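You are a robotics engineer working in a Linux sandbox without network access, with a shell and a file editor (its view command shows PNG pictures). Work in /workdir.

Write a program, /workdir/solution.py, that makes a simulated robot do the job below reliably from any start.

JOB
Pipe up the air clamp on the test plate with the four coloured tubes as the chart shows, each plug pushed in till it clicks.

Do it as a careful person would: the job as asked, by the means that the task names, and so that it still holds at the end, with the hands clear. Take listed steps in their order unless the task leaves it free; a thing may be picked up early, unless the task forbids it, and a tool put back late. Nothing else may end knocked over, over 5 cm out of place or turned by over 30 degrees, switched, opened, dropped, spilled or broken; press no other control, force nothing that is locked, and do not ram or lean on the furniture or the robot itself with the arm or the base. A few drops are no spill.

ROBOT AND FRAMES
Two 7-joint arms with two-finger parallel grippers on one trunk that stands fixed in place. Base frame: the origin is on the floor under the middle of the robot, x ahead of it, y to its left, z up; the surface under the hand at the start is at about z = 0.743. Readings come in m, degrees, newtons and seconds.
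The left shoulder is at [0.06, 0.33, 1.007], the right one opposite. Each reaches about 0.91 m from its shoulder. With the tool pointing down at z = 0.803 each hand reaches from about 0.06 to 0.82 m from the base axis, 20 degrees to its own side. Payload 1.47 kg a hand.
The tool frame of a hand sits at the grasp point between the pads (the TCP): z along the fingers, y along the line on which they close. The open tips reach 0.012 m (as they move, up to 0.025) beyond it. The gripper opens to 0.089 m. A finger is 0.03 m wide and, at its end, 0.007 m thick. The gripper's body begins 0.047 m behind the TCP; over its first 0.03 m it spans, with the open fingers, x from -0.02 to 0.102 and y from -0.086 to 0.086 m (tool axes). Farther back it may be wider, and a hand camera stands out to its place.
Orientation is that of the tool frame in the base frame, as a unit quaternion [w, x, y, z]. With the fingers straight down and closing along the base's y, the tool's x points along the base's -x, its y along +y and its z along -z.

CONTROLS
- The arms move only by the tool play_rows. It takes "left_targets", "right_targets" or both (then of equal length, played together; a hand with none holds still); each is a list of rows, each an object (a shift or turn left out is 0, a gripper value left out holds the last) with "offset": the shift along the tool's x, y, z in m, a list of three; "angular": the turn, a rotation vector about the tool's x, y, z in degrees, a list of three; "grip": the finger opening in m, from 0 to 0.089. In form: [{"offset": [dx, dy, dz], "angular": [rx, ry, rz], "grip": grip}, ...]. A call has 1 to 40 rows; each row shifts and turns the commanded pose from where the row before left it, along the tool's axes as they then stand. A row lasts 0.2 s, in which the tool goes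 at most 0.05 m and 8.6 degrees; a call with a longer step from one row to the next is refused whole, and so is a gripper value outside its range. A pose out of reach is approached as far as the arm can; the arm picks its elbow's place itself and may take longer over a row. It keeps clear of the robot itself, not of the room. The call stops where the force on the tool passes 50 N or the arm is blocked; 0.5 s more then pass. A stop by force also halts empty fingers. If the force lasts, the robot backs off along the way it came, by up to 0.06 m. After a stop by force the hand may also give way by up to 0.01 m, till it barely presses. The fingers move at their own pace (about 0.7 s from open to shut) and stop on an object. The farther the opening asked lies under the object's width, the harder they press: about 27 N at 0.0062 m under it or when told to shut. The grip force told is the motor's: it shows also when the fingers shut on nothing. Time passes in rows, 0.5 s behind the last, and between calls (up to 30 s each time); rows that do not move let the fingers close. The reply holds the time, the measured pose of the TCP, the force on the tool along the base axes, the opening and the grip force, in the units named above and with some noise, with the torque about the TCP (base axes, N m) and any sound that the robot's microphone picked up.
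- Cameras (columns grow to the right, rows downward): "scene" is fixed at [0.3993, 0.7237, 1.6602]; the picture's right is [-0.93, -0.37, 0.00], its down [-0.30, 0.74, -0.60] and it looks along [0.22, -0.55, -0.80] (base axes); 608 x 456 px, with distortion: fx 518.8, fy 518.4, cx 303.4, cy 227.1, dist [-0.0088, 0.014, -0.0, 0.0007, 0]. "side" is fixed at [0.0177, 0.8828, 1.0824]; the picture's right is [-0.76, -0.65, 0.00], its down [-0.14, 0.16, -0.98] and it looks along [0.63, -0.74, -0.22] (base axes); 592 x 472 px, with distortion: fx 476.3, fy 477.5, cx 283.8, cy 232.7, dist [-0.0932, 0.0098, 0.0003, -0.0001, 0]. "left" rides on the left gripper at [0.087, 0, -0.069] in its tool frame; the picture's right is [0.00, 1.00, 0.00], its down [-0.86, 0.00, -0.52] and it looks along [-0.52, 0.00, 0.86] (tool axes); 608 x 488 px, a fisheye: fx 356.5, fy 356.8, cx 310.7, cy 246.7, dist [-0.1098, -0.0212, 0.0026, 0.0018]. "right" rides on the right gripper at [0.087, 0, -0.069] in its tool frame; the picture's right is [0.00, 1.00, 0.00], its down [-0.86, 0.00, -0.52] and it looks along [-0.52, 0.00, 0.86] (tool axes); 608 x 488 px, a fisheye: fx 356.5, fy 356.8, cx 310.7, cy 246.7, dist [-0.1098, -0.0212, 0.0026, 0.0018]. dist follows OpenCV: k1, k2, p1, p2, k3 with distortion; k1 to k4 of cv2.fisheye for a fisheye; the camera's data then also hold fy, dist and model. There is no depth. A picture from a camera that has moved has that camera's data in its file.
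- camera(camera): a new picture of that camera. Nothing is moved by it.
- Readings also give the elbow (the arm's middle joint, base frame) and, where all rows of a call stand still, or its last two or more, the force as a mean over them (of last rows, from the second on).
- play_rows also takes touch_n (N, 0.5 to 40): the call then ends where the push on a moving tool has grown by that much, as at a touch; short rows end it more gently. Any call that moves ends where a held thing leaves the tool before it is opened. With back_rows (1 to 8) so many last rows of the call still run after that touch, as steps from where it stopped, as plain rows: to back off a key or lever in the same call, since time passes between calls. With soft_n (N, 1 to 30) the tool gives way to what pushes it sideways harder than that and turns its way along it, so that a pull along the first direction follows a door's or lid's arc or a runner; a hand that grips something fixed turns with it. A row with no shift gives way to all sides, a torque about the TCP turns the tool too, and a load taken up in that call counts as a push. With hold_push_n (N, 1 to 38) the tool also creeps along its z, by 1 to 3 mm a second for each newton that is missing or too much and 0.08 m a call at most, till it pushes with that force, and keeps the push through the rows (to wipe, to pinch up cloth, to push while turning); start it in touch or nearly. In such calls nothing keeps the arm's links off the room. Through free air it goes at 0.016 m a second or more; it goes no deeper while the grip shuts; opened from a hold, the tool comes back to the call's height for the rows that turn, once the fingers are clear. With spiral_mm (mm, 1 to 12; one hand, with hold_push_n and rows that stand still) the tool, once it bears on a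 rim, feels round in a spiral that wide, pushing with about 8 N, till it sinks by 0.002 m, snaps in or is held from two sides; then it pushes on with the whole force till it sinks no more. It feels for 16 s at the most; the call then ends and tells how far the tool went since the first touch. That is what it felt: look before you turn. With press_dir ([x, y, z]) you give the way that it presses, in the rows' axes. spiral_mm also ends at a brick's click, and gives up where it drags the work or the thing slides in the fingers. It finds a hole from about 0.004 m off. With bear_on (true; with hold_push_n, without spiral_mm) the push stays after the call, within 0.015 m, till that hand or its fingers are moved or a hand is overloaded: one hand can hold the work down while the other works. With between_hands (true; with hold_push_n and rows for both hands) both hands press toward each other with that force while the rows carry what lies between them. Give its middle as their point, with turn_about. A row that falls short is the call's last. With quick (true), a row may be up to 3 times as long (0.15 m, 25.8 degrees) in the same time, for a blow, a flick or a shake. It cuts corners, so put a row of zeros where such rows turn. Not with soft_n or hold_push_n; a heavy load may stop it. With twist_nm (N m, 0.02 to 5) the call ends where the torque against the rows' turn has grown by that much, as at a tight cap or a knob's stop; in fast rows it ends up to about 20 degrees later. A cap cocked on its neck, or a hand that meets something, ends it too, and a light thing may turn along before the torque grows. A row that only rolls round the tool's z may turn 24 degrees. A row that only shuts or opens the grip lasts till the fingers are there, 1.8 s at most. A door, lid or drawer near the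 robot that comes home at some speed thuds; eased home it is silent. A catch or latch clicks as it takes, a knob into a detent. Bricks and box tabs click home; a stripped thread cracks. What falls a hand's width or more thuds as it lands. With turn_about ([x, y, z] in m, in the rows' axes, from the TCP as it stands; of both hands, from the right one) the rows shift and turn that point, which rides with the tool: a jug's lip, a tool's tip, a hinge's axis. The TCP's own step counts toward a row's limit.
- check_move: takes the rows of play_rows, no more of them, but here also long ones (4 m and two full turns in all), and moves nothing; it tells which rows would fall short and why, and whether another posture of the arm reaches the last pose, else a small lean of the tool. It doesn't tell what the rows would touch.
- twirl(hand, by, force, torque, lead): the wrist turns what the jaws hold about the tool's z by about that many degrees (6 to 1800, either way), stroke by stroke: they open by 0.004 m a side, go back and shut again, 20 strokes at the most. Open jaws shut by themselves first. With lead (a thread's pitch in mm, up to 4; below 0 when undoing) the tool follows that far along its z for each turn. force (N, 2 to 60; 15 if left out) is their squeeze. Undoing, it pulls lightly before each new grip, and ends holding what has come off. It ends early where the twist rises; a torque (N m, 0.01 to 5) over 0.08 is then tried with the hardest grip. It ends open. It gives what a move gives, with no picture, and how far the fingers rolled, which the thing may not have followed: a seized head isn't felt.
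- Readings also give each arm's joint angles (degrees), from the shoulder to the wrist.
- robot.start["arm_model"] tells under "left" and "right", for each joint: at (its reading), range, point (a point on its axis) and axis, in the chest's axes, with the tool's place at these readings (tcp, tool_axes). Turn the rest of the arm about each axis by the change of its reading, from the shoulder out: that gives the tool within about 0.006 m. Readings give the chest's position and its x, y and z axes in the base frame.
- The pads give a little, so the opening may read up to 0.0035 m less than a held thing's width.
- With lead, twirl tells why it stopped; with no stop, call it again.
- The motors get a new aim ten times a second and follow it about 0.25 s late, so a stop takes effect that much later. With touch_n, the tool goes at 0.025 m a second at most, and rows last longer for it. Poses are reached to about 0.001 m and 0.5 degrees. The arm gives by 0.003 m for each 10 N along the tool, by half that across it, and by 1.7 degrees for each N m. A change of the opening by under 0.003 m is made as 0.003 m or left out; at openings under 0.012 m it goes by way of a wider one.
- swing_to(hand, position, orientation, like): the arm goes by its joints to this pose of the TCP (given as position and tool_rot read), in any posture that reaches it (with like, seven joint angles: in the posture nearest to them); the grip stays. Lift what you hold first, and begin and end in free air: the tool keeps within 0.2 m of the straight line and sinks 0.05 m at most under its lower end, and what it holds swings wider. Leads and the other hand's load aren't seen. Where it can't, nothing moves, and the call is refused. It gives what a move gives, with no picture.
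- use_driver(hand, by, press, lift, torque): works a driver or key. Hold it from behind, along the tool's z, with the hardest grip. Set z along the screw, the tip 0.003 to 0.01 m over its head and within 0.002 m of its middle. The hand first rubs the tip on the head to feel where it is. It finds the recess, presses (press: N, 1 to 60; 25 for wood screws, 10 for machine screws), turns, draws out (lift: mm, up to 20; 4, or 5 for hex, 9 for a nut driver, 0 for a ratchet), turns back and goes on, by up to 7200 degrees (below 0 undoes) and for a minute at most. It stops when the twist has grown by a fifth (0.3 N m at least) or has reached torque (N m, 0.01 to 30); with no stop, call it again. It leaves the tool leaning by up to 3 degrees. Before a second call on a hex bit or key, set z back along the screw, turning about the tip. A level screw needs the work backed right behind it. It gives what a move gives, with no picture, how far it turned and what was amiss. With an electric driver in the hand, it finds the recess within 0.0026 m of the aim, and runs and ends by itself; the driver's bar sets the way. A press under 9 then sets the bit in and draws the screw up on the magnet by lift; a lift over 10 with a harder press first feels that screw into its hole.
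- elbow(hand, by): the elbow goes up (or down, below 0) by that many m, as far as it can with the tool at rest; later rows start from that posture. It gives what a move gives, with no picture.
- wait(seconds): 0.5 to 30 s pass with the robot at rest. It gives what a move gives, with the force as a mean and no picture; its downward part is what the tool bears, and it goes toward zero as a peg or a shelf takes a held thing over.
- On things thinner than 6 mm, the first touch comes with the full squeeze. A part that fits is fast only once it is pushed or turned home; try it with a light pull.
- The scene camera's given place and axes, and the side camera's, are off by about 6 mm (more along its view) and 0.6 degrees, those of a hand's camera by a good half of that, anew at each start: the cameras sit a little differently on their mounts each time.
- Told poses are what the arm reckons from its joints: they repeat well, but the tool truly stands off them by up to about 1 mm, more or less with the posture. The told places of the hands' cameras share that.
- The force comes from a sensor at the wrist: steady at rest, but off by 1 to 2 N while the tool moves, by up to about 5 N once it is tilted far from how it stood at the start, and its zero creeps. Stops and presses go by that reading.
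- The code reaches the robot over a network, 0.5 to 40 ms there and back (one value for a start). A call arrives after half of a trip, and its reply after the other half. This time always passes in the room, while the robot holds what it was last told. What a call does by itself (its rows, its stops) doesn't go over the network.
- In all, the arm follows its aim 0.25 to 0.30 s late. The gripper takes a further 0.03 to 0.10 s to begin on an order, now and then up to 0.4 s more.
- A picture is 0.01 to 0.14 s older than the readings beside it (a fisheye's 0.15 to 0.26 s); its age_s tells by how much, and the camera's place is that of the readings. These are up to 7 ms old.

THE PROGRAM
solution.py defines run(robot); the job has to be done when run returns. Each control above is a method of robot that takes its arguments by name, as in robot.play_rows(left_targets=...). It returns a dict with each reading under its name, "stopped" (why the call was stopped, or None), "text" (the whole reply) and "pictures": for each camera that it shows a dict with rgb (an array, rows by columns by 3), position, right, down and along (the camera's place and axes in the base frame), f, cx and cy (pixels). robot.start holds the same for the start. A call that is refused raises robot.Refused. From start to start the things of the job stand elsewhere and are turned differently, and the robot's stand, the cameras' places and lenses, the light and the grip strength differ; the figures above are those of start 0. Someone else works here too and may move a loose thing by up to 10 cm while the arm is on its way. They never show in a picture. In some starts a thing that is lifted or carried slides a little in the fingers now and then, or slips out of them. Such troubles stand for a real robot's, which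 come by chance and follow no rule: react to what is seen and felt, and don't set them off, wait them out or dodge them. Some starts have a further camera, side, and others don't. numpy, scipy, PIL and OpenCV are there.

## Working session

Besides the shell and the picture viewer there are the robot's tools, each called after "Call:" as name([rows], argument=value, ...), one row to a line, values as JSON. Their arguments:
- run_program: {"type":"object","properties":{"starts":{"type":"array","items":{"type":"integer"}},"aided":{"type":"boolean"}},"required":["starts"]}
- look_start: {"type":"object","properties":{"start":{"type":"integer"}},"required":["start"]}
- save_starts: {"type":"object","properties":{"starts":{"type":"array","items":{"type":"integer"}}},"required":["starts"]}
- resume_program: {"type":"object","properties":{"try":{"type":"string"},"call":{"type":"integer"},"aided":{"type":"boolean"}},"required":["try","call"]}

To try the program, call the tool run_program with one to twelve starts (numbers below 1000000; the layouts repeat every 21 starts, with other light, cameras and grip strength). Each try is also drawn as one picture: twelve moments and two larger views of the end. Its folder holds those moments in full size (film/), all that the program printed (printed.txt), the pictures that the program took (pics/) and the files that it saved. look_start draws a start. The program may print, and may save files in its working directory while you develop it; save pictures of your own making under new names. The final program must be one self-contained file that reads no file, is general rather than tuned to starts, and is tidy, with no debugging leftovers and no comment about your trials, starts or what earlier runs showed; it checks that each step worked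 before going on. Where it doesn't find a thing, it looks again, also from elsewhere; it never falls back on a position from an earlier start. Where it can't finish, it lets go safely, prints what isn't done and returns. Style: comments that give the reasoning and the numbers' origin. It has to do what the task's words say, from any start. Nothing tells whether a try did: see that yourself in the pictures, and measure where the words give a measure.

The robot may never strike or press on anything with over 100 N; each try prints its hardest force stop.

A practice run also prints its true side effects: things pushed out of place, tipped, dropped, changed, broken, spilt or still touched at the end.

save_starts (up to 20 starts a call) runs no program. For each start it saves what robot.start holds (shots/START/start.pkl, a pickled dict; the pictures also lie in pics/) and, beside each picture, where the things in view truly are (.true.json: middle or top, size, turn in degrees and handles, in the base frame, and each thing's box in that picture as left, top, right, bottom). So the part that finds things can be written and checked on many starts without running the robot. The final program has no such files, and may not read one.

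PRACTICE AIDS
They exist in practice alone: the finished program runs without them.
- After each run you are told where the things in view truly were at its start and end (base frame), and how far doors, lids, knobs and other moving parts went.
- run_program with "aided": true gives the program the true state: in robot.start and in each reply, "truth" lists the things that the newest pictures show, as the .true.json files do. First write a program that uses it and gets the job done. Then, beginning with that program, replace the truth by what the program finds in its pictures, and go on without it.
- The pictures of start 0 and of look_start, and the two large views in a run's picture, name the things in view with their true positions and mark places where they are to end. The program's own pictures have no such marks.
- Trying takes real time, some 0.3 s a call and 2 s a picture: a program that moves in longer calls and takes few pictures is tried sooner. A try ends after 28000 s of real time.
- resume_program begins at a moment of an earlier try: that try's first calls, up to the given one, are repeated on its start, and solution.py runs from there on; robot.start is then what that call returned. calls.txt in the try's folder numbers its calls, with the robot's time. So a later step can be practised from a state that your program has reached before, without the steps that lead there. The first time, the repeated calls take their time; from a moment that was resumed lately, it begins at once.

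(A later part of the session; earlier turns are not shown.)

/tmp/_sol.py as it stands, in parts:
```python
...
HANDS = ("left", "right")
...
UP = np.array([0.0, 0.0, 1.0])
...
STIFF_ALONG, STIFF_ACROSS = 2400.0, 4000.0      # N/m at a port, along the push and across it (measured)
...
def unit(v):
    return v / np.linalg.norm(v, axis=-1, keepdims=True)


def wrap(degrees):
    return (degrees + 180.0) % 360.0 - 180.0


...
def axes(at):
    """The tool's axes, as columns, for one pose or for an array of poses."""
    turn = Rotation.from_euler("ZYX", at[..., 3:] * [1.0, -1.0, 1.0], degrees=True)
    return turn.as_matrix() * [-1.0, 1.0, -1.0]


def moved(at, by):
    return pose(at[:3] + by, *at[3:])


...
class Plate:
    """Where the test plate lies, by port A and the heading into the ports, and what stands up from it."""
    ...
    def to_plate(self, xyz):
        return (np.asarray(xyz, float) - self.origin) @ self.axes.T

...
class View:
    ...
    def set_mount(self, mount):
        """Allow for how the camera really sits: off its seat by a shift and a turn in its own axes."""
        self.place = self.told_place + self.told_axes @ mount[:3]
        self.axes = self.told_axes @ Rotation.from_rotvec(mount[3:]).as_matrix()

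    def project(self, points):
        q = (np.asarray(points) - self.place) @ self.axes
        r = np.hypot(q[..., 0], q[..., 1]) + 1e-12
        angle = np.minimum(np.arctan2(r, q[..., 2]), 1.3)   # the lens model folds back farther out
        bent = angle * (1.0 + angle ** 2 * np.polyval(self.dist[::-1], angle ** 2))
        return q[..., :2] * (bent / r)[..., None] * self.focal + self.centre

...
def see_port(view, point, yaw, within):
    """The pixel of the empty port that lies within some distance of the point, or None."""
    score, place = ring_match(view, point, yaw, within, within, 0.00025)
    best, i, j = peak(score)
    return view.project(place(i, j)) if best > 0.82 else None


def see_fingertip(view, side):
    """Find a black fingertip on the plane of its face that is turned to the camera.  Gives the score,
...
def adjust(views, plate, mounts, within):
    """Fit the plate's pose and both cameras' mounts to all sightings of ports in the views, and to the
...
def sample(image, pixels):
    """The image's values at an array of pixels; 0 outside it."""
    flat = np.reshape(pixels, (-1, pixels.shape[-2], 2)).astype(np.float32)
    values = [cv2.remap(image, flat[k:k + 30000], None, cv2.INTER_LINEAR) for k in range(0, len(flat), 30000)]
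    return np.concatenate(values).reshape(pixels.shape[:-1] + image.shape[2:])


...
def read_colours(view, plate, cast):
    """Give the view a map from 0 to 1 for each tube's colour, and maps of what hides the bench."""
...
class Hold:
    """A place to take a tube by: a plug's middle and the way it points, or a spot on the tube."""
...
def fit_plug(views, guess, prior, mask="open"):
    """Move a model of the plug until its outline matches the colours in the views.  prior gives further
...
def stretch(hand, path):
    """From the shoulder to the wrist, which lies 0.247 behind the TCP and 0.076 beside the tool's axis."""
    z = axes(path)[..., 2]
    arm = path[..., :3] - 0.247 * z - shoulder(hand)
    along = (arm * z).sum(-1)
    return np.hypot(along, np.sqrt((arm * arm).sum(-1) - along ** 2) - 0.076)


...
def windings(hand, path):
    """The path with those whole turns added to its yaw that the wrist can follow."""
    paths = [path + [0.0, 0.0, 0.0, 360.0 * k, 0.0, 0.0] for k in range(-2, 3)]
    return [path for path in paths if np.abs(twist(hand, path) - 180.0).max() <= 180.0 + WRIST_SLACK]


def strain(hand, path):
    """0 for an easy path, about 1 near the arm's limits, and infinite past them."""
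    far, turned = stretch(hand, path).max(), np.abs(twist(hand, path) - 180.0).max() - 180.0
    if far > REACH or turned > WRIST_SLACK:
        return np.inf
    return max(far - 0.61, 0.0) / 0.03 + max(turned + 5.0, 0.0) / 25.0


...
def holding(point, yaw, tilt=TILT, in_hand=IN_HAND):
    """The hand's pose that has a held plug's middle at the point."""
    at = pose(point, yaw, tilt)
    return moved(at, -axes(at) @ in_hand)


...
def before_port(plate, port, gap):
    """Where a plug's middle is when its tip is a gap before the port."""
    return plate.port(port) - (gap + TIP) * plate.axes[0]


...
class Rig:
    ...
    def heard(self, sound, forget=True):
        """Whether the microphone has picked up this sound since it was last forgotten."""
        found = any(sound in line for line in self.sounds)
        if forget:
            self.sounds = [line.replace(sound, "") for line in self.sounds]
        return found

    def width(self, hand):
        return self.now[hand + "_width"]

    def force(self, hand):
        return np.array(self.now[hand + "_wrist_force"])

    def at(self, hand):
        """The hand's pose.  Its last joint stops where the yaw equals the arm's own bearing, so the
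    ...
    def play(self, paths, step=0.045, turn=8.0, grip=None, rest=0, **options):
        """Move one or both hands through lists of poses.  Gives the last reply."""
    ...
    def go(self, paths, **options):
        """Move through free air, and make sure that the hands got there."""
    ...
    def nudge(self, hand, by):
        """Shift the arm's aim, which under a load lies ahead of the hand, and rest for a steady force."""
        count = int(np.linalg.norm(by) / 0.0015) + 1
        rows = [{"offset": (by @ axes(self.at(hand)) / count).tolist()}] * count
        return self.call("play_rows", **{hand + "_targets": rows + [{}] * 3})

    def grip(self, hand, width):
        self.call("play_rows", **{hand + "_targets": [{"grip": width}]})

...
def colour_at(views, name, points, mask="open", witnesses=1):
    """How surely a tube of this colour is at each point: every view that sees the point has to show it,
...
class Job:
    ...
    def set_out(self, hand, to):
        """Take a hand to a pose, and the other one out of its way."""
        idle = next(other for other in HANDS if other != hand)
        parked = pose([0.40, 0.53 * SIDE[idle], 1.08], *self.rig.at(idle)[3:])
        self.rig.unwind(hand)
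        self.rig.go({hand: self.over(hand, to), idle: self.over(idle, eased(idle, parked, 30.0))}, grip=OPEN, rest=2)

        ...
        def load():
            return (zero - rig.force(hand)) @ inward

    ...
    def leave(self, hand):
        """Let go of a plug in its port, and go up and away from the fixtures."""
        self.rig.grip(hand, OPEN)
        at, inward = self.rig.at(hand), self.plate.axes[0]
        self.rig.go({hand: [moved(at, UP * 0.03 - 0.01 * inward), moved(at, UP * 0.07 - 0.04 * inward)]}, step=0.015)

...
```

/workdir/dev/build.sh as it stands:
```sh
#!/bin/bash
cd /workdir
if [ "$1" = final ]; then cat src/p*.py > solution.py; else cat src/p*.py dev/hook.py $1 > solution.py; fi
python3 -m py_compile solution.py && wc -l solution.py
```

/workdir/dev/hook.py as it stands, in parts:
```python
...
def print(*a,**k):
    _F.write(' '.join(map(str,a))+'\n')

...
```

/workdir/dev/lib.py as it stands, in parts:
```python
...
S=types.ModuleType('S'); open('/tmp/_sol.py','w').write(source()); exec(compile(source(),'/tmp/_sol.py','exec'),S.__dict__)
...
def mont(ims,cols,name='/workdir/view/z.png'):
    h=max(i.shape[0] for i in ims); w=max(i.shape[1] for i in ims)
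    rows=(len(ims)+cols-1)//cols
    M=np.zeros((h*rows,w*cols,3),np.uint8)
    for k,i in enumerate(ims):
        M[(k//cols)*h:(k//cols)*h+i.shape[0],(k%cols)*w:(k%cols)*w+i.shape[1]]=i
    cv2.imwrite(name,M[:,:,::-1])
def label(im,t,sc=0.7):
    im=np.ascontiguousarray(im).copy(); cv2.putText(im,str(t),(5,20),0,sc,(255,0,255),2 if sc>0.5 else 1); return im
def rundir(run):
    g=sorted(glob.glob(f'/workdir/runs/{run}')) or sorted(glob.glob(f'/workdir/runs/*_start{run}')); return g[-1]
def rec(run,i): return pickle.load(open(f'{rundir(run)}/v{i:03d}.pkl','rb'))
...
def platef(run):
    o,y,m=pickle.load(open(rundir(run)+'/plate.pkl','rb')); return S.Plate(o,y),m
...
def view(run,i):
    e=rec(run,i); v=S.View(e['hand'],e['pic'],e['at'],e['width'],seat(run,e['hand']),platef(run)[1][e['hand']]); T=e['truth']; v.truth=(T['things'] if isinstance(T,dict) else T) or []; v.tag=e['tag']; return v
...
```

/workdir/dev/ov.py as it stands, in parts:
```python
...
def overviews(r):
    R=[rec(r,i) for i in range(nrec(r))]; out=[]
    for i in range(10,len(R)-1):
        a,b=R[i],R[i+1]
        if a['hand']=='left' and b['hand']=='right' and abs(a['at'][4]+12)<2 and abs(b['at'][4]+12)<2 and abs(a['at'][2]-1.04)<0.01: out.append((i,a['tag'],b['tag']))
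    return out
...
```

```bash
cd /workdir; cat > dev/e19.py <<'E'

def run(robot):
    import builtins
    job=Job(robot); rig=job.rig
    job.plate=plate=Plate([0.7087,-0.1497,0.7907],0.06); inward=plate.axes[0]
    def tru():
        r=robot.camera(camera='scene'); T=r.get('truth'); T=T['things'] if isinstance(T,dict) else T
        return [(t.get('name'),t.get('middle')) for t in T or [] if 'green plug' in str(t.get('name'))]
    for port in ('B','G'):
        grasp = holding(before_port(plate, port, -0.010), plate.yaw)
        hand, path = min(((hand, path) for hand in HANDS for path in windings(hand, grasp[None])), key=lambda way: strain(*way) + stretch(*way)[0])
        grasp, back = path[0], moved(path[0], UP * 0.06 - 0.04 * inward)
        job.set_out(hand, back); zero=rig.force(hand)
        rig.go({hand: [moved(grasp, UP * 0.03)]}, step=0.015)
        rig.play({hand: [grasp]}, step=0.003, touch_n=4.0); rig.grip(hand,0.0)
        x0=rig.at(hand)[0]; builtins.print(port,hand,rig.width(hand))
        for k in range(14):
            rig.nudge(hand,-0.001*inward+(rig.force(hand)-zero)*[0,1,1]/STIFF_ACROSS)
            builtins.print('  dx %.1f F %.1f'%((rig.at(hand)[0]-x0)*1000,(rig.force(hand)-zero)[0]),[s[:70] for s in rig.sounds]); 
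            if rig.heard('pop'): break
            rig.sounds=[]
        rig.sounds=[]
        job.leave(hand)
E
dev/build.sh dev/e19.py
```

```text
1669 solution.py
```

Call:
resume_program(try="036_start888887", call=441)

```text
start 888887: the program ran to its end; ended at 821 s after 32 calls; force stops 0; side effects: none; picture: runs/037_start888887/film.png
truly, at the start (base frame, m): yellow air tube middle [0.639, -0.332, 0.752]; yellow plug middle [0.569, -0.193, 0.753], turned -117.0 degrees; yellow plug middle [0.672, -0.485, 0.752], turned 13.0 degrees; blue air tube middle [0.636, 0.019, 0.753]; blue plug middle [0.554, 0.157, 0.752], turned 29.0 degrees; blue plug middle [0.687, -0.135, 0.752], turned -159.0 degrees; red air tube middle [0.607, -0.313, 0.75]; red plug middle [0.571, -0.083, 0.752], turned 9.0 degrees; red plug middle [0.619, -0.545, 0.752], turned 176.0 degrees; green air tube middle [0.629, 0.116, 0.75]; green plug middle [0.605, 0.269, 0.752], turned 11.0 degrees; green plug middle [0.605, -0.036, 0.752], turned 167.0 degrees
truly, at the end (base frame, m): yellow air tube middle [0.579, 0.114, 0.763]; yellow plug middle [0.488, -0.012, 0.747], turned -25.0 degrees; yellow plug middle [0.702, 0.19, 0.79], turned 90.0 degrees; blue air tube middle [0.619, -0.039, 0.781]; blue plug middle [0.702, 0.025, 0.79], turned -95.0 degrees; blue plug middle [0.702, -0.1, 0.79], turned -90.0 degrees; red air tube middle [0.609, -0.311, 0.785]; red plug middle [0.701, -0.15, 0.79], turned -97.0 degrees; red plug middle [0.702, -0.469, 0.79], turned 88.0 degrees; green air tube middle [0.573, -0.278, 0.764]; green plug middle [0.701, -0.311, 0.79], turned -87.0 degrees; green plug middle [0.513, -0.158, 0.753], turned -163.0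 degrees; piping chart middle [0.938, -0.152, 0.873], turned -87.0 degrees
B right 0.0133
  dx -0.1 F 1.3 []
  dx -0.1 F 6.2 []
  dx -0.1 F 7.0 []
  dx -0.4 F 9.0 []
  dx -1.5 F 8.8 []
  dx -2.4 F 9.0 []
  dx -5.9 F 2.7 []
  dx -8.5 F -1.3 ['heard: pop']
G left 0.0129
  dx 0.0 F 3.0 []
  dx 0.0 F 3.2 []
  dx -0.1 F 5.7 []
  dx -0.2 F 8.2 []
  dx -1.0 F 9.5 []
  dx -1.6 F 9.4 []
  dx -2.6 F 9.4 []
  dx -4.0 F 9.3 []
  dx -7.1 F 2.7 []
  dx -7.8 F 3.2 []
  dx -10.6 F -0.6 ['heard: pop']
```

```bash
cd /workdir; dev/build.sh final; cmp solution.py dev/final_c.py && echo restored; cp -r src dev/src_bak_036; cd dev; nproc; (ls -d ../runs/03[456]_start* | xargs -n1 basename | xargs -P 4 -n 3 python3 conv.py) 2>&1 | sort; cat ov.py
```

```text
1591 solution.py
restored
2
034_start312 [0.7102 0.049  0.7907] 0.29673025716312035 {'left': 24, 'right': 17}
034_start313 [ 0.7106 -0.1009  0.7905] -0.008052006015993695 {'left': 21, 'right': 18}
034_start314 [ 0.7104 -0.1499  0.7906] -0.30259571837193455 {'left': 22, 'right': 20}
034_start315 [0.7107 0.0498 0.7903] -0.014939266246974609 {'left': 22, 'right': 18}
034_start316 [ 0.6598 -0.0001  0.7905] -0.25002715811268833 {'left': 26, 'right': 20}
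034_start317 [ 0.6591 -0.051   0.7909] 0.20584859817868925 {'left': 20, 'right': 21}
034_start318 [0.6607 0.0002 0.7905] -0.1627823809924019 {'left': 21, 'right': 20}
034_start319 [ 0.7089 -0.0001  0.7912] -0.14829517101536535 {'left': 21, 'right': 17}
034_start320 [0.7097 0.0504 0.7907] -0.17917033460954288 {'left': 25, 'right': 19}
034_start326 [ 0.6097 -0.0495  0.791 ] -0.13554384103562409 {'left': 22, 'right': 19}
034_start329 [0.7094 0.     0.7908] -0.0007065978047955481 {'left': 21, 'right': 16}
034_start332 [ 0.7087 -0.049   0.7903] -0.3176893086268687 {'left': 22, 'right': 16}
035_start342 [0.6609 0.0493 0.7907] 0.05100583389424253 {'left': 26, 'right': 20}
035_start343 [ 0.6583 -0.0507  0.7906] 0.151038809359677 {'left': 18, 'right': 23}
035_start344 [0.6594 0.0503 0.7906] -0.2044632761621206 {'left': 24, 'right': 18}
035_start345 [ 0.7105 -0.1517  0.7909] 0.06350356873590603 {'left': 22, 'right': 17}
035_start346 [ 0.6099 -0.0495  0.7903] -0.20617571404675092 {'left': 23, 'right': 19}
035_start348 [ 0.6591 -0.05    0.7909] 0.05872716251620587 {'left': 25, 'right': 20}
035_start349 [ 0.6591 -0.0505  0.7908] 0.13800467670833236 {'left': 22, 'right': 20}
035_start350 [ 0.7106 -0.0001  0.7907] -0.08590224580150674 {'left': 24, 'right': 19}
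035_start351 [ 0.6602 -0.1504  0.791 ] 0.15450763598012834 {'left': 20, 'right': 15}
035_start352 [0.7104 0.0005 0.7908] -0.15068579257203307 {'left': 24, 'right': 19}
035_start353 [ 0.7103 -0.0514  0.7904] 0.11748118073827267 {'left': 23, 'right': 17}
035_start356 [ 0.7086 -0.1506  0.7906] 0.24706916585361488 {'left': 22, 'right': 16}
036_start123456 [0.7094 0.0479 0.7912] 0.10763728065989027 {'left': 23, 'right': 16}
036_start17011 [0.6608 0.0005 0.791 ] -0.016320067065434526 {'left': 23, 'right': 17}
036_start250001 [ 0.7088 -0.0498  0.791 ] -0.1399753789732043 {'left': 19, 'right': 17}
036_start333334 [ 0.6589 -0.0009  0.7906] 0.21722787820818837 {'left': 25, 'right': 20}
036_start40208 [ 0.7089 -0.0004  0.7917] -0.17631951024260065 {'left': 23, 'right': 18}
036_start480019 [0.6591 0.0002 0.7911] -0.17801202736209482 {'left': 25, 'right': 19}
036_start5003 [0.7098 0.0496 0.791 ] 0.018603814198671607 {'left': 19, 'right': 19}
036_start600613 [ 0.6592 -0.0507  0.7908] 0.2619264889902719 {'left': 21, 'right': 18}
036_start712345 [0.7099 0.0005 0.7921] -0.12645641627623372 {'left': 22, 'right': 19}
036_start77777 [ 0.7107 -0.0003  0.791 ] -0.018489877153337806 {'left': 19, 'right': 18}
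036_start888887 [ 0.7087 -0.1497  0.7907] 0.06246680246491798 {'left': 16, 'right': 20}
036_start999998 [ 0.7095 -0.1506  0.7904] 0.12732584813923348 {'left': 22, 'right': 19}
from lib import *
def overviews(r):
    R=[rec(r,i) for i in range(nrec(r))]; out=[]
    for i in range(10,len(R)-1):
        a,b=R[i],R[i+1]
        if a['hand']=='left' and b['hand']=='right' and abs(a['at'][4]+12)<2 and abs(b['at'][4]+12)<2 and abs(a['at'][2]-1.04)<0.01: out.append((i,a['tag'],b['tag']))
    return out
if __name__=='__main__':
    for r in sys.argv[1:]: print(r,[(i,b) for i,a,b in overviews(r)][:20])
```

```bash
cd /workdir/dev; cat > q2.py <<'E'
from ov import *
import time
CH={'yellow':('M','G'),'blue':('OUT','P'),'red':('A','NOSE'),'green':('B','REAR')}
out=[]
for d in sorted(glob.glob('/workdir/runs/03[456]_start*'))[int(sys.argv[1])::2]:
    r=os.path.basename(d); pl,m=platef(r); casts=pickle.load(open(d+'/casts.pkl','rb'))
    for i,_,_ in overviews(r)[-3:]:
        V=[view(r,i),view(r,i+1)]
        for v in V: S.read_colours(v,pl,casts[v.hand])
        for name,ports in CH.items():
            for port in ports:
                seat=S.before_port(pl,port,-0.012)
                line = pl.port(port) - np.outer(np.arange(0.018, 0.038, 0.002), pl.axes[0])
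                v=max(V,key=lambda view: S.sample(view.open, view.project(line[-1][None]))[0]-S.unit(line[-1]-view.place)[2])
                if S.colour_at([v],name,line,'past_hand',witnesses=0).mean()<0.6: continue
                res=[]
                for mask in ('open','past_hand'):
                    p=S.fit_plug([v],S.Hold(name,seat,pl.yaw),lambda point,yaw,pitch:[(point[2]-seat[2])/0.00003,S.wrap(yaw-pl.yaw)/0.1,pitch/0.1],mask)
                    res+=[-(pl.to_plate(p.point)[0]+0.009)*1000,p.quality]
                out.append((r,i,port,v.hand,*res))
pickle.dump(out,open(f'/tmp/q2_{sys.argv[1]}.pkl','wb'))
E
(python3 q2.py 0 & python3 q2.py 1; wait); cat > q3.py <<'E'
import pickle,numpy as np
O=sum((pickle.load(open(f'/tmp/q2_{k}.pkl','rb')) for k in (0,1)),[])
for port in 'M G OUT P A B REAR NOSE'.split():
    a=np.array([o[4:] for o in O if o[2]==port]); print(port,len(a),'open',np.percentile(a[:,0],[0,5,50,95,100]).round(1),np.percentile(a[:,1],[0,50]).round(2),'past',np.percentile(a[:,2],[0,5,50,95,100]).round(1),np.percentile(a[:,3],[0,50]).round(2))
for o in O:
    if o[0].endswith('888887'): print(o[:4],np.round(o[4:],2))
E
python3 q3.py
```

```text
M 89 open [-2.4 -1.8 -1.1  0.2  3.5] [0.72 0.85] past [-2.6 -1.9 -1.3 -0.4  3.5] [0.79 0.82]
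G 98 open [-1.9 -1.1 -0.2  1.2 10.2] [0.85 0.88] past [-2.  -1.7 -1.   0.5  9.9] [0.77 0.8 ]
OUT 96 open [-2.3 -1.3 -0.6  1.5  3.1] [0.8  0.87] past [-0.9 -0.8 -0.1  1.7  3.9] [0.63 0.76]
P 96 open [-2.1 -1.8 -0.9  0.5  2.7] [0.8  0.85] past [-1.1 -0.7 -0.   1.6  3.9] [0.8  0.84]
A 88 open [-2.6 -2.3 -1.3  0.1  2.1] [0.75 0.82] past [-1.3 -1.  -0.2  1.3  3.5] [0.74 0.81]
B 103 open [-2.5 -1.8 -0.7  0.2  1. ] [0.77 0.86] past [-1.5 -0.6  0.4  1.2  2.1] [0.78 0.84]
REAR 99 open [-13.1 -12.2  -1.6   0.    0.7] [0.   0.81] past [-6.9 -1.5  0.1  1.4  4.8] [0.   0.79]
NOSE 94 open [-7.9 -3.4 -1.8 -0.   0. ] [0.   0.82] past [-7.9 -1.8 -0.3  0.5  1. ] [0.   0.82]
('036_start888887', 79, 'OUT', 'right') [-0.22  0.81  0.51  0.66]
('036_start888887', 79, 'P', 'left') [-1.02  0.83  0.07  0.83]
('036_start888887', 79, 'A', 'right') [-0.18  0.86  0.85  0.82]
('036_start888887', 79, 'NOSE', 'right') [-1.21  0.73 -1.21  0.73]
('036_start888887', 79, 'B', 'right') [1.04 0.86 2.05 0.85]
('036_start888887', 79, 'REAR', 'right') [0.1  0.86 1.37 0.84]
('036_start888887', 84, 'G', 'left') [-1.04  0.91 -1.16  0.84]
('036_start888887', 84, 'OUT', 'right') [-0.13  0.8  -0.21  0.65]
('036_start888887', 84, 'P', 'left') [-0.53  0.83  0.54  0.84]
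('036_start888887', 84, 'A', 'right') [-0.56  0.84  0.14  0.83]
('036_start888887', 84, 'NOSE', 'right') [-4.88  0.76 -4.88  0.76]
('036_start888887', 84, 'B', 'right') [0.58 0.85 1.3  0.83]
('036_start888887', 84, 'REAR', 'right') [-0.54  0.86  0.53  0.84]
('036_start888887', 89, 'M', 'left') [-1.21  0.88 -1.22  0.84]
('036_start888887', 89, 'G', 'left') [-0.16  0.88 -0.47  0.83]
('036_start888887', 89, 'OUT', 'right') [-0.36  0.81 -0.22  0.67]
('036_start888887', 89, 'P', 'left') [-1.19  0.85  0.12  0.82]
('036_start888887', 89, 'A', 'right') [-0.42  0.83  0.3   0.83]
('036_start888887', 89, 'NOSE', 'right') [-1.2   0.73 -1.2   0.73]
('036_start888887', 89, 'B', 'right') [0.31 0.84 1.27 0.83]
('036_start888887', 89, 'REAR', 'right') [-0.65  0.86  0.66  0.81]
```

```bash
cd /workdir/dev; sed -i 's/overviews(r)\[-3:\]/overviews(r)/; s/out.append((r,i,port,v.hand,\*res))/out.append((r,i,port,v.hand,*res,v.at[3]))/' q2.py; (python3 q2.py 0 & python3 q2.py 1; wait); cat > q3.py <<'E'
import pickle,numpy as np,collections
O=sum((pickle.load(open(f'/tmp/q2_{k}.pkl','rb')) for k in (0,1)),[])
D=collections.defaultdict(list)
for o in O: D[o[0],o[2]].append(o)
for col,nm in ((4,'open'),(6,'past')):
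    d=np.array([s[-1][col]-s[0][col] for s in D.values() if len(s)>1]); print(nm,len(d),np.percentile(d,[0,1,5,16,50,84,95,99,100]).round(1))
    d=np.array([s[-1][col] for s in D.values()]); print(nm,'abs',len(d),np.percentile(d,[0,1,5,16,50,84,95,99,100]).round(1))
for k,s in D.items():
    if s[-1][6]>1.0 or s[-1][6]-s[0][6]>1.0 or k==('036_start888887','B'): print(k,' '.join(f'{o[1]}{o[3][0]}:{o[6]:.1f}({o[7]:.2f})' for o in (s[:2]+s[2:][-5:])))
E
python3 q3.py
```

```text
open 257 [-12.9  -6.6  -1.5  -0.5   0.1   0.5   0.9   1.8   8.3]
open abs 288 [-12.9 -10.9  -2.5  -1.6  -0.9  -0.2   0.3   2.6   3.9]
past 257 [-6.9 -2.1 -0.8 -0.3  0.1  0.4  0.8  1.6  5.4]
past abs 288 [-6.9 -2.  -1.5 -1.1 -0.3  0.5  1.   3.5  3.7]
('034_start312', 'REAR') 44r:0.9(0.83) 49r:0.8(0.83) 54r:1.9(0.79) 59r:1.2(0.80) 64r:1.1(0.82)
('035_start351', 'NOSE') 12r:-4.6(0.20) 16r:-4.4(0.25) 35r:-5.7(0.18) 48r:0.6(0.85) 53r:0.7(0.87)
('036_start123456', 'REAR') 32r:-0.0(0.00) 56l:1.0(0.62) 61l:0.9(0.62) 66l:1.3(0.63)
('036_start712345', 'P') 43l:3.3(0.83) 48l:4.1(0.83) 83l:3.5(0.82) 88l:3.6(0.83) 93l:3.9(0.83) 98l:3.5(0.83) 103l:3.6(0.84)
('036_start712345', 'OUT') 48l:4.1(0.72) 52l:4.0(0.72) 83l:3.8(0.73) 88l:4.0(0.75) 93l:3.9(0.73) 98l:3.6(0.76) 103l:3.7(0.76)
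('036_start712345', 'A') 88l:3.2(0.78) 93l:3.5(0.78) 98l:3.0(0.76) 103l:3.2(0.78)
('036_start712345', 'G') 93l:9.9(0.84) 98l:3.1(0.80) 103l:3.5(0.80)
('036_start712345', 'M') 103l:3.5(0.83)
('036_start888887', 'B') 33r:-0.1(0.86) 38r:0.3(0.85) 70r:2.2(0.83) 75r:1.5(0.84) 79r:2.1(0.85) 84r:1.3(0.83) 89r:1.3(0.83)
('034_start326', 'REAR') 17l:0.1(0.67) 22l:2.2(0.64) 36l:2.3(0.67) 41l:2.5(0.68) 46l:4.8(0.67) 51l:3.7(0.68) 56l:2.0(0.68)
('034_start326', 'P') 36l:1.0(0.86) 41l:1.4(0.79) 46l:3.6(0.81) 51l:2.8(0.83) 56l:1.1(0.85)
('034_start332', 'OUT') 37l:0.2(0.76) 42l:0.9(0.77) 53l:1.2(0.75) 58l:1.3(0.76) 63l:1.4(0.77) 65l:0.9(0.75) 70l:1.2(0.78)
('035_start343', 'NOSE') 17r:0.6(0.84) 22r:0.7(0.83) 40r:1.0(0.83) 45r:1.0(0.85) 50r:0.7(0.84) 55r:0.5(0.82) 60r:1.0(0.84)
('035_start345', 'A') 59r:-1.0(0.76) 64r:0.2(0.78) 85r:-0.1(0.81) 90r:0.0(0.83) 94r:0.5(0.80) 99r:0.2(0.79) 104r:0.3(0.78)
('035_start348', 'A') 48l:1.0(0.79) 53l:1.4(0.81) 57l:1.3(0.81) 61l:1.3(0.77) 65l:1.3(0.81) 70l:1.3(0.80)
('035_start352', 'REAR') 23r:-4.1(0.00) 28l:0.3(0.62) 38l:0.6(0.62) 43r:0.6(0.83) 48r:-0.2(0.83) 53l:0.2(0.63) 58l:0.9(0.63)
('035_start356', 'NOSE') 47r:-1.8(0.83) 52r:-0.6(0.81) 57r:-0.3(0.75) 62r:-0.5(0.78)
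('036_start600613', 'B') 27r:0.3(0.84) 32r:0.8(0.83) 49r:1.0(0.84) 53r:0.9(0.84) 58r:1.0(0.85) 63r:0.7(0.83) 68r:1.2(0.82)
('036_start600613', 'REAR') 34l:0.4(0.56) 38l:1.3(0.60) 49l:0.8(0.58) 53l:0.8(0.60) 58l:0.6(0.58) 63l:1.1(0.58) 68l:1.6(0.56)
('036_start999998', 'A') 65r:-0.2(0.83) 70r:0.8(0.84)
```

```bash
cd /workdir/dev; cat > q4.py <<'E'
from lib import *
ims=[]
for r in sys.argv[1:]:
    pl,m=platef(r); V=[view(r,i) for i in range(10)]
    print(r,{h:(m[h]*1000).round(1) for h in m})
    for h in S.HANDS:
        for side in (1.,-1.):
            L=[(*S.see_fingertip(v,side),v,k) for k,v in enumerate(V) if v.hand==h]
            print(' ',h,side,[(k,round(float(s),2),(px-v.project(c)).round(1).tolist()) for s,c,px,v,k in L])
            s,c,px,v,k=max(L,key=lambda e:e[0]); K=5
            M=np.array([[K,0,150-K*px[0]],[0,K,150-K*px[1]]]); im=cv2.warpAffine(v.rgb,M,(300,300),flags=cv2.INTER_CUBIC)
            im=np.clip((im/255.)**0.6*255,0,255).astype(np.uint8); cv2.circle(im,(150,150),3,(255,0,255),1); ims.append(label(im,f'{r[-6:]} {h[0]}{side:+.0f} v{k} {s:.2f}',0.5))
    for k,v in enumerate(V):
        e=[(n,(S.see_port(v,pl.port(n),pl.yaw,0.005))) for n in S.PORT_V]
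        print('   ',k,v.hand,[(n,(p-v.project(pl.port(n))).round(1).tolist()) for n,p in e if p is not None])
mont(ims,4)
E
python3 q4.py 036_start712345 034_start326
```

```text
036_start712345 {'left': array([ 0.6,  2.8, -2.2, -5.4,  5.6, -7.5]), 'right': array([-3. ,  0.5, -5.5, -0.3,  3.5,  2.1])}
  left 1.0 [(0, 0.73, [-0.1, 0.5]), (2, 0.97, [-0.4, -0.4]), (4, 0.69, [-37.4, -6.2]), (6, 0.92, [-0.4, -0.3]), (8, 0.88, [-0.4, -0.3])]
  left -1.0 [(0, 0.89, [0.5, 0.5]), (2, 0.96, [0.6, 0.3]), (4, 0.77, [-32.5, -7.6]), (6, 0.62, [-29.1, 5.6]), (8, 0.88, [0.5, 0.2])]
  right 1.0 [(1, 0.93, [0.0, 0.3]), (3, 0.98, [-0.1, -0.1]), (5, 0.96, [-0.2, -0.0]), (7, 0.89, [-0.7, 0.7]), (9, 0.75, [-17.4, -10.7])]
  right -1.0 [(1, 0.68, [25.0, -24.3]), (3, 0.99, [0.1, 0.1]), (5, 0.67, [0.8, -16.6]), (7, 0.0, [-23.7, 35.0]), (9, 0.89, [0.2, 0.3])]
    0 left [('M', [0.2, -1.4]), ('OUT', [-0.2, -1.9]), ('P', [-0.0, -1.9]), ('A', [0.1, -1.9]), ('B', [0.3, -1.8])]
    1 right [('P', [-0.0, 0.2]), ('A', [-0.1, 0.3]), ('B', [-0.3, 0.3]), ('REAR', [-0.5, 0.1]), ('NOSE', [0.2, 0.1])]
    2 left [('M', [0.5, 0.6]), ('OUT', [-0.3, 0.4]), ('B', [-0.2, 0.1])]
    3 right [('P', [0.2, 0.7]), ('NOSE', [0.0, 0.3])]
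    4 left [('M', [0.9, 0.2]), ('G', [0.3, 0.2]), ('P', [-0.6, -0.0]), ('A', [-0.4, -0.1]), ('B', [-0.4, -0.1])]
    5 right [('P', [0.1, -0.2]), ('A', [-0.4, -0.3]), ('B', [-0.7, -0.5]), ('REAR', [-1.0, -0.8]), ('NOSE', [0.1, -1.0])]
    6 left [('G', [0.1, 1.1]), ('OUT', [-0.0, 0.8]), ('P', [-0.1, 0.3]), ('A', [0.1, 0.2]), ('B', [0.2, 0.2])]
    7 right [('P', [-0.1, -0.4]), ('A', [-0.0, -0.3]), ('B', [0.0, -0.2]), ('REAR', [0.5, -0.1])]
    8 left [('M', [0.5, 0.7]), ('G', [-0.3, 0.5]), ('OUT', [-0.5, 0.5]), ('P', [-0.4, 0.1])]
    9 right [('B', [0.3, 0.3]), ('REAR', [0.3, 0.3]), ('NOSE', [0.9, 0.4])]
034_start326 {'left': array([ 0.6,  0.7,  5. , -4. ,  2.6, -1.4]), 'right': array([-0.1,  4.3, -0.5, -5. , -2. , -5.1])}
  left 1.0 [(0, 0.97, [0.2, 0.0]), (2, 0.97, [0.1, -0.1]), (4, 0.75, [0.4, 1.6]), (6, 0.78, [0.1, -0.1]), (8, 0.94, [0.1, 0.2])]
  left -1.0 [(0, 0.71, [39.0, 24.9]), (2, 0.94, [0.1, 0.0]), (4, 0.94, [-0.1, 0.1]), (6, 0.65, [-20.0, -6.1]), (8, 0.97, [-0.1, 0.1])]
  right 1.0 [(1, 0.95, [-0.1, 0.0]), (3, 0.9, [-0.2, -0.1]), (5, 0.86, [0.7, 2.7]), (7, 0.86, [-0.2, 0.2]), (9, 0.7, [-0.0, -0.6])]
  right -1.0 [(1, 0.95, [0.1, 0.0]), (3, 0.97, [0.2, -0.0]), (5, 0.65, [3.6, -8.2]), (7, 0.86, [-0.6, -0.0]), (9, 0.86, [-0.0, 0.1])]
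    0 left [('M', [0.0, 0.1]), ('G', [-0.0, -0.1]), ('OUT', [-0.0, -0.0]), ('P', [-0.3, -0.2]), ('A', [-0.3, -0.1])]
    1 right [('P', [0.4, -0.3]), ('A', [0.4, -0.3]), ('B', [0.3, -0.3]), ('REAR', [0.2, -0.1]), ('NOSE', [-0.0, 0.1])]
    2 left [('M', [-0.3, 0.4]), ('OUT', [-0.3, 0.5]), ('B', [-0.5, 0.5])]
    3 right [('P', [0.5, 0.4]), ('REAR', [0.1, 0.6])]
    4 left [('M', [0.5, -0.0]), ('G', [0.6, -0.1]), ('P', [0.6, -0.2]), ('A', [0.6, -0.2]), ('B', [0.5, -0.2])]
    5 right [('P', [-0.3, -0.1]), ('A', [-0.5, -0.1]), ('B', [-0.7, -0.2]), ('REAR', [-1.1, -0.2]), ('NOSE', [-1.1, -0.2])]
    6 left [('G', [-0.2, 0.2]), ('OUT', [-0.1, 0.1]), ('P', [-0.2, -0.0]), ('A', [-0.1, -0.1]), ('B', [-0.1, -0.0])]
    7 right [('P', [0.1, -0.2]), ('A', [0.1, -0.1]), ('B', [0.2, -0.1]), ('REAR', [-0.1, 0.4])]
    8 left [('M', [-0.2, -0.4]), ('G', [-0.1, -0.2]), ('OUT', [0.0, -0.0]), ('P', [0.2, 0.2])]
    9 right [('B', [0.4, 0.0]), ('REAR', [0.5, 0.3]), ('NOSE', [-0.0, 0.4])]
```

View /workdir/view/z.png

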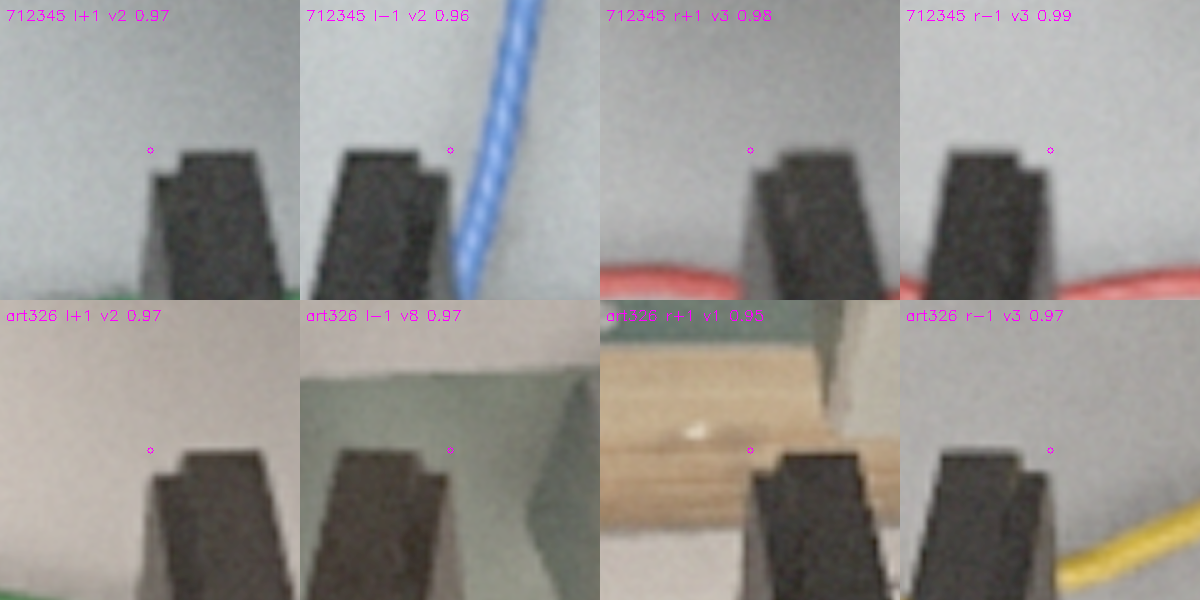

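```bash
cd /workdir/dev; cat > q5.py <<'E'
from lib import *
r='036_start712345'
pl,m=platef(r); V=[view(r,i) for i in range(10)]
d=rundir(r); print(open(d+'/calls.txt').read().split('\n')[:8]); print(sorted(os.listdir(d+'/pics'))[:14])
for i in (0,1,2,3): print(i,rec(r,i)['at'],rec(r,i)['pic'].get('age_s'))
for drop in ([],[0],[2],[6],[0,1]):
    W=[v for k,v in enumerate(V) if k not in drop]; p2,m2=pl,m
    for w in (0.016,0.005): p2,m2,n=S.adjust(W,p2,m2,w)
    print('drop',drop,p2.origin,round(p2.yaw,2),{h:(m2[h]*1000).round(1) for h in m2})
    for k,v in enumerate(V):
        v.set_mount(m2[v.hand])
        if v.hand=='left':
            e=[(n,(S.see_port(v,p2.port(n),p2.yaw,0.008))) for n in S.PORT_V]
            print('   ',k,v.hand,[(n,(p-v.project(p2.port(n))).round(1).tolist()) for n,p in e if p is not None])
mont([label(V[k].rgb,k) for k in (0,2,1,3)],2)
E
python3 q5.py
```

```text
['1 1.6 s play_rows', '2 1.6 s camera', '3 1.6 s camera', '4 3.4 s play_rows', '5 3.5 s camera', '6 3.5 s camera', '7 5.4 s play_rows', '8 5.5 s camera']
['000_left.json', '000_left.png', '000_right.json', '000_right.png', '000_scene.json', '000_scene.png', '000_side.json', '000_side.png', '002_left.json', '002_left.png', '003_right.json', '003_right.png', '005_left.json', '005_left.png']
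0 [ 0.5083  0.1694  0.9704  0.0454 14.797   0.1934] 0.23
1 [  0.5108  -0.1715   0.9709 360.0395  14.8822   0.1854] 0.242
2 [  0.51     0.1462   0.9392   0.9308 -14.9384   0.0337] 0.25
3 [  0.5177  -0.1535   0.9407 361.3011 -14.8653   0.0892] 0.252
drop [] [0.7099 0.0005 0.7921] -0.13 {'left': array([ 0.5,  2.8, -2.2, -5.5,  5.7, -7.5]), 'right': array([-3. ,  0.5, -5.6, -0.3,  3.5,  2.1])}
    0 left [('M', [0.2, -1.5]), ('OUT', [-0.2, -1.9]), ('P', [-0.0, -1.9]), ('A', [0.1, -1.9]), ('B', [0.3, -1.8])]
    2 left [('M', [0.5, 0.6]), ('OUT', [-0.4, 0.4]), ('B', [-0.2, 0.1])]
    4 left [('M', [0.9, 0.2]), ('G', [0.3, 0.2]), ('P', [-0.6, -0.0]), ('A', [-0.4, -0.1]), ('B', [-0.4, -0.1])]
    6 left [('G', [0.1, 1.1]), ('OUT', [-0.0, 0.8]), ('P', [-0.1, 0.3]), ('A', [0.1, 0.2]), ('B', [0.2, 0.2])]
    8 left [('M', [0.5, 0.7]), ('G', [-0.3, 0.5]), ('OUT', [-0.5, 0.5]), ('P', [-0.4, 0.1])]
drop [0] [0.7097 0.0003 0.7919] -0.05 {'left': array([ 0.5,  3.3, -2.4, -0.7,  6. , -7.1]), 'right': array([-2.9,  0.6, -5.5,  0.2,  2.6,  1.3])}
    0 left [('M', [0.4, -1.9]), ('OUT', [0.0, -2.6]), ('P', [0.2, -2.7]), ('A', [0.3, -2.7]), ('B', [0.4, -2.6])]
    2 left [('M', [0.4, 0.3]), ('OUT', [-0.2, -0.1]), ('B', [-0.0, -0.6])]
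    4 left [('M', [0.9, 0.1]), ('G', [0.5, -0.1]), ('P', [-0.3, -0.5]), ('A', [-0.2, -0.7]), ('B', [-0.3, -0.7])]
    6 left [('G', [-0.1, 0.7]), ('OUT', [-0.2, 0.4]), ('P', [-0.4, -0.0]), ('A', [-0.2, -0.1]), ('B', [-0.1, -0.1])]
    8 left [('M', [0.5, 0.3]), ('G', [-0.1, 0.3]), ('OUT', [-0.3, 0.2]), ('P', [-0.2, 0.1])]
drop [2] [0.7098 0.0006 0.7922] -0.13 {'left': array([ 0.5,  2.5, -2.4, -6.9,  6.1, -7.1]), 'right': array([-3. ,  0.5, -5.6, -0.3,  3.7,  2. ])}
    0 left [('M', [0.3, -1.1]), ('OUT', [-0.2, -1.6]), ('P', [0.0, -1.7]), ('A', [0.1, -1.7]), ('B', [0.3, -1.6])]
    2 left [('M', [0.5, 1.0]), ('OUT', [-0.4, 0.8]), ('B', [-0.3, 0.3])]
    4 left [('M', [1.0, 0.5]), ('G', [0.4, 0.5]), ('P', [-0.6, 0.1]), ('A', [-0.4, -0.1]), ('B', [-0.4, -0.1])]
    6 left [('G', [0.1, 1.2]), ('OUT', [-0.1, 0.9]), ('P', [-0.1, 0.3]), ('A', [0.1, 0.1]), ('B', [0.3, 0.1])]
    8 left [('M', [0.4, 1.0]), ('G', [-0.5, 0.7]), ('OUT', [-0.7, 0.5]), ('P', [-0.5, -0.0])]
drop [6] [0.71   0.     0.7922] -0.15 {'left': array([ 0.7,  2.5, -1.8, -7.9,  3.9, -7.3]), 'right': array([-2.8,  0.4, -5.6, -1. ,  1.9,  2.8])}
    0 left [('M', [0.0, -1.1]), ('OUT', [-0.3, -1.5]), ('P', [-0.0, -1.5]), ('A', [0.1, -1.5]), ('B', [0.2, -1.4])]
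    2 left [('M', [0.4, 0.7]), ('OUT', [-0.3, 0.6]), ('B', [-0.2, 0.4])]
    4 left [('M', [0.8, 0.4]), ('G', [0.4, 0.4]), ('P', [-0.4, 0.2]), ('A', [-0.2, 0.1]), ('B', [-0.3, 0.1])]
    6 left [('G', [0.2, 1.7]), ('OUT', [0.2, 1.5]), ('P', [0.3, 0.8]), ('A', [0.5, 0.6]), ('B', [0.6, 0.5])]
    8 left [('M', [0.5, 0.9]), ('G', [-0.1, 0.7]), ('OUT', [-0.2, 0.5]), ('P', [-0.2, 0.1])]
drop [0, 1] [0.7096 0.0001 0.792 ] -0.05 {'left': array([ 0.6,  3.3, -2.5, -0.8,  5.4, -7.1]), 'right': array([-2.8,  0.5, -5.5, -0.8,  1.5,  1.5])}
    0 left [('M', [0.3, -1.9]), ('OUT', [0.0, -2.6]), ('P', [0.2, -2.7]), ('A', [0.2, -2.7]), ('B', [0.4, -2.7])]
    2 left [('M', [0.4, 0.3]), ('OUT', [-0.1, -0.1]), ('B', [-0.1, -0.5])]
    4 left [('M', [0.9, 0.1]), ('G', [0.6, -0.1]), ('P', [-0.2, -0.5]), ('A', [-0.2, -0.7]), ('B', [-0.3, -0.7])]
    6 left [('G', [-0.1, 0.7]), ('OUT', [-0.2, 0.5]), ('P', [-0.3, 0.0]), ('A', [-0.2, -0.1]), ('B', [-0.1, -0.1])]
    8 left [('M', [0.5, 0.3]), ('G', [-0.1, 0.2]), ('OUT', [-0.2, 0.2]), ('P', [-0.2, 0.1])]
```

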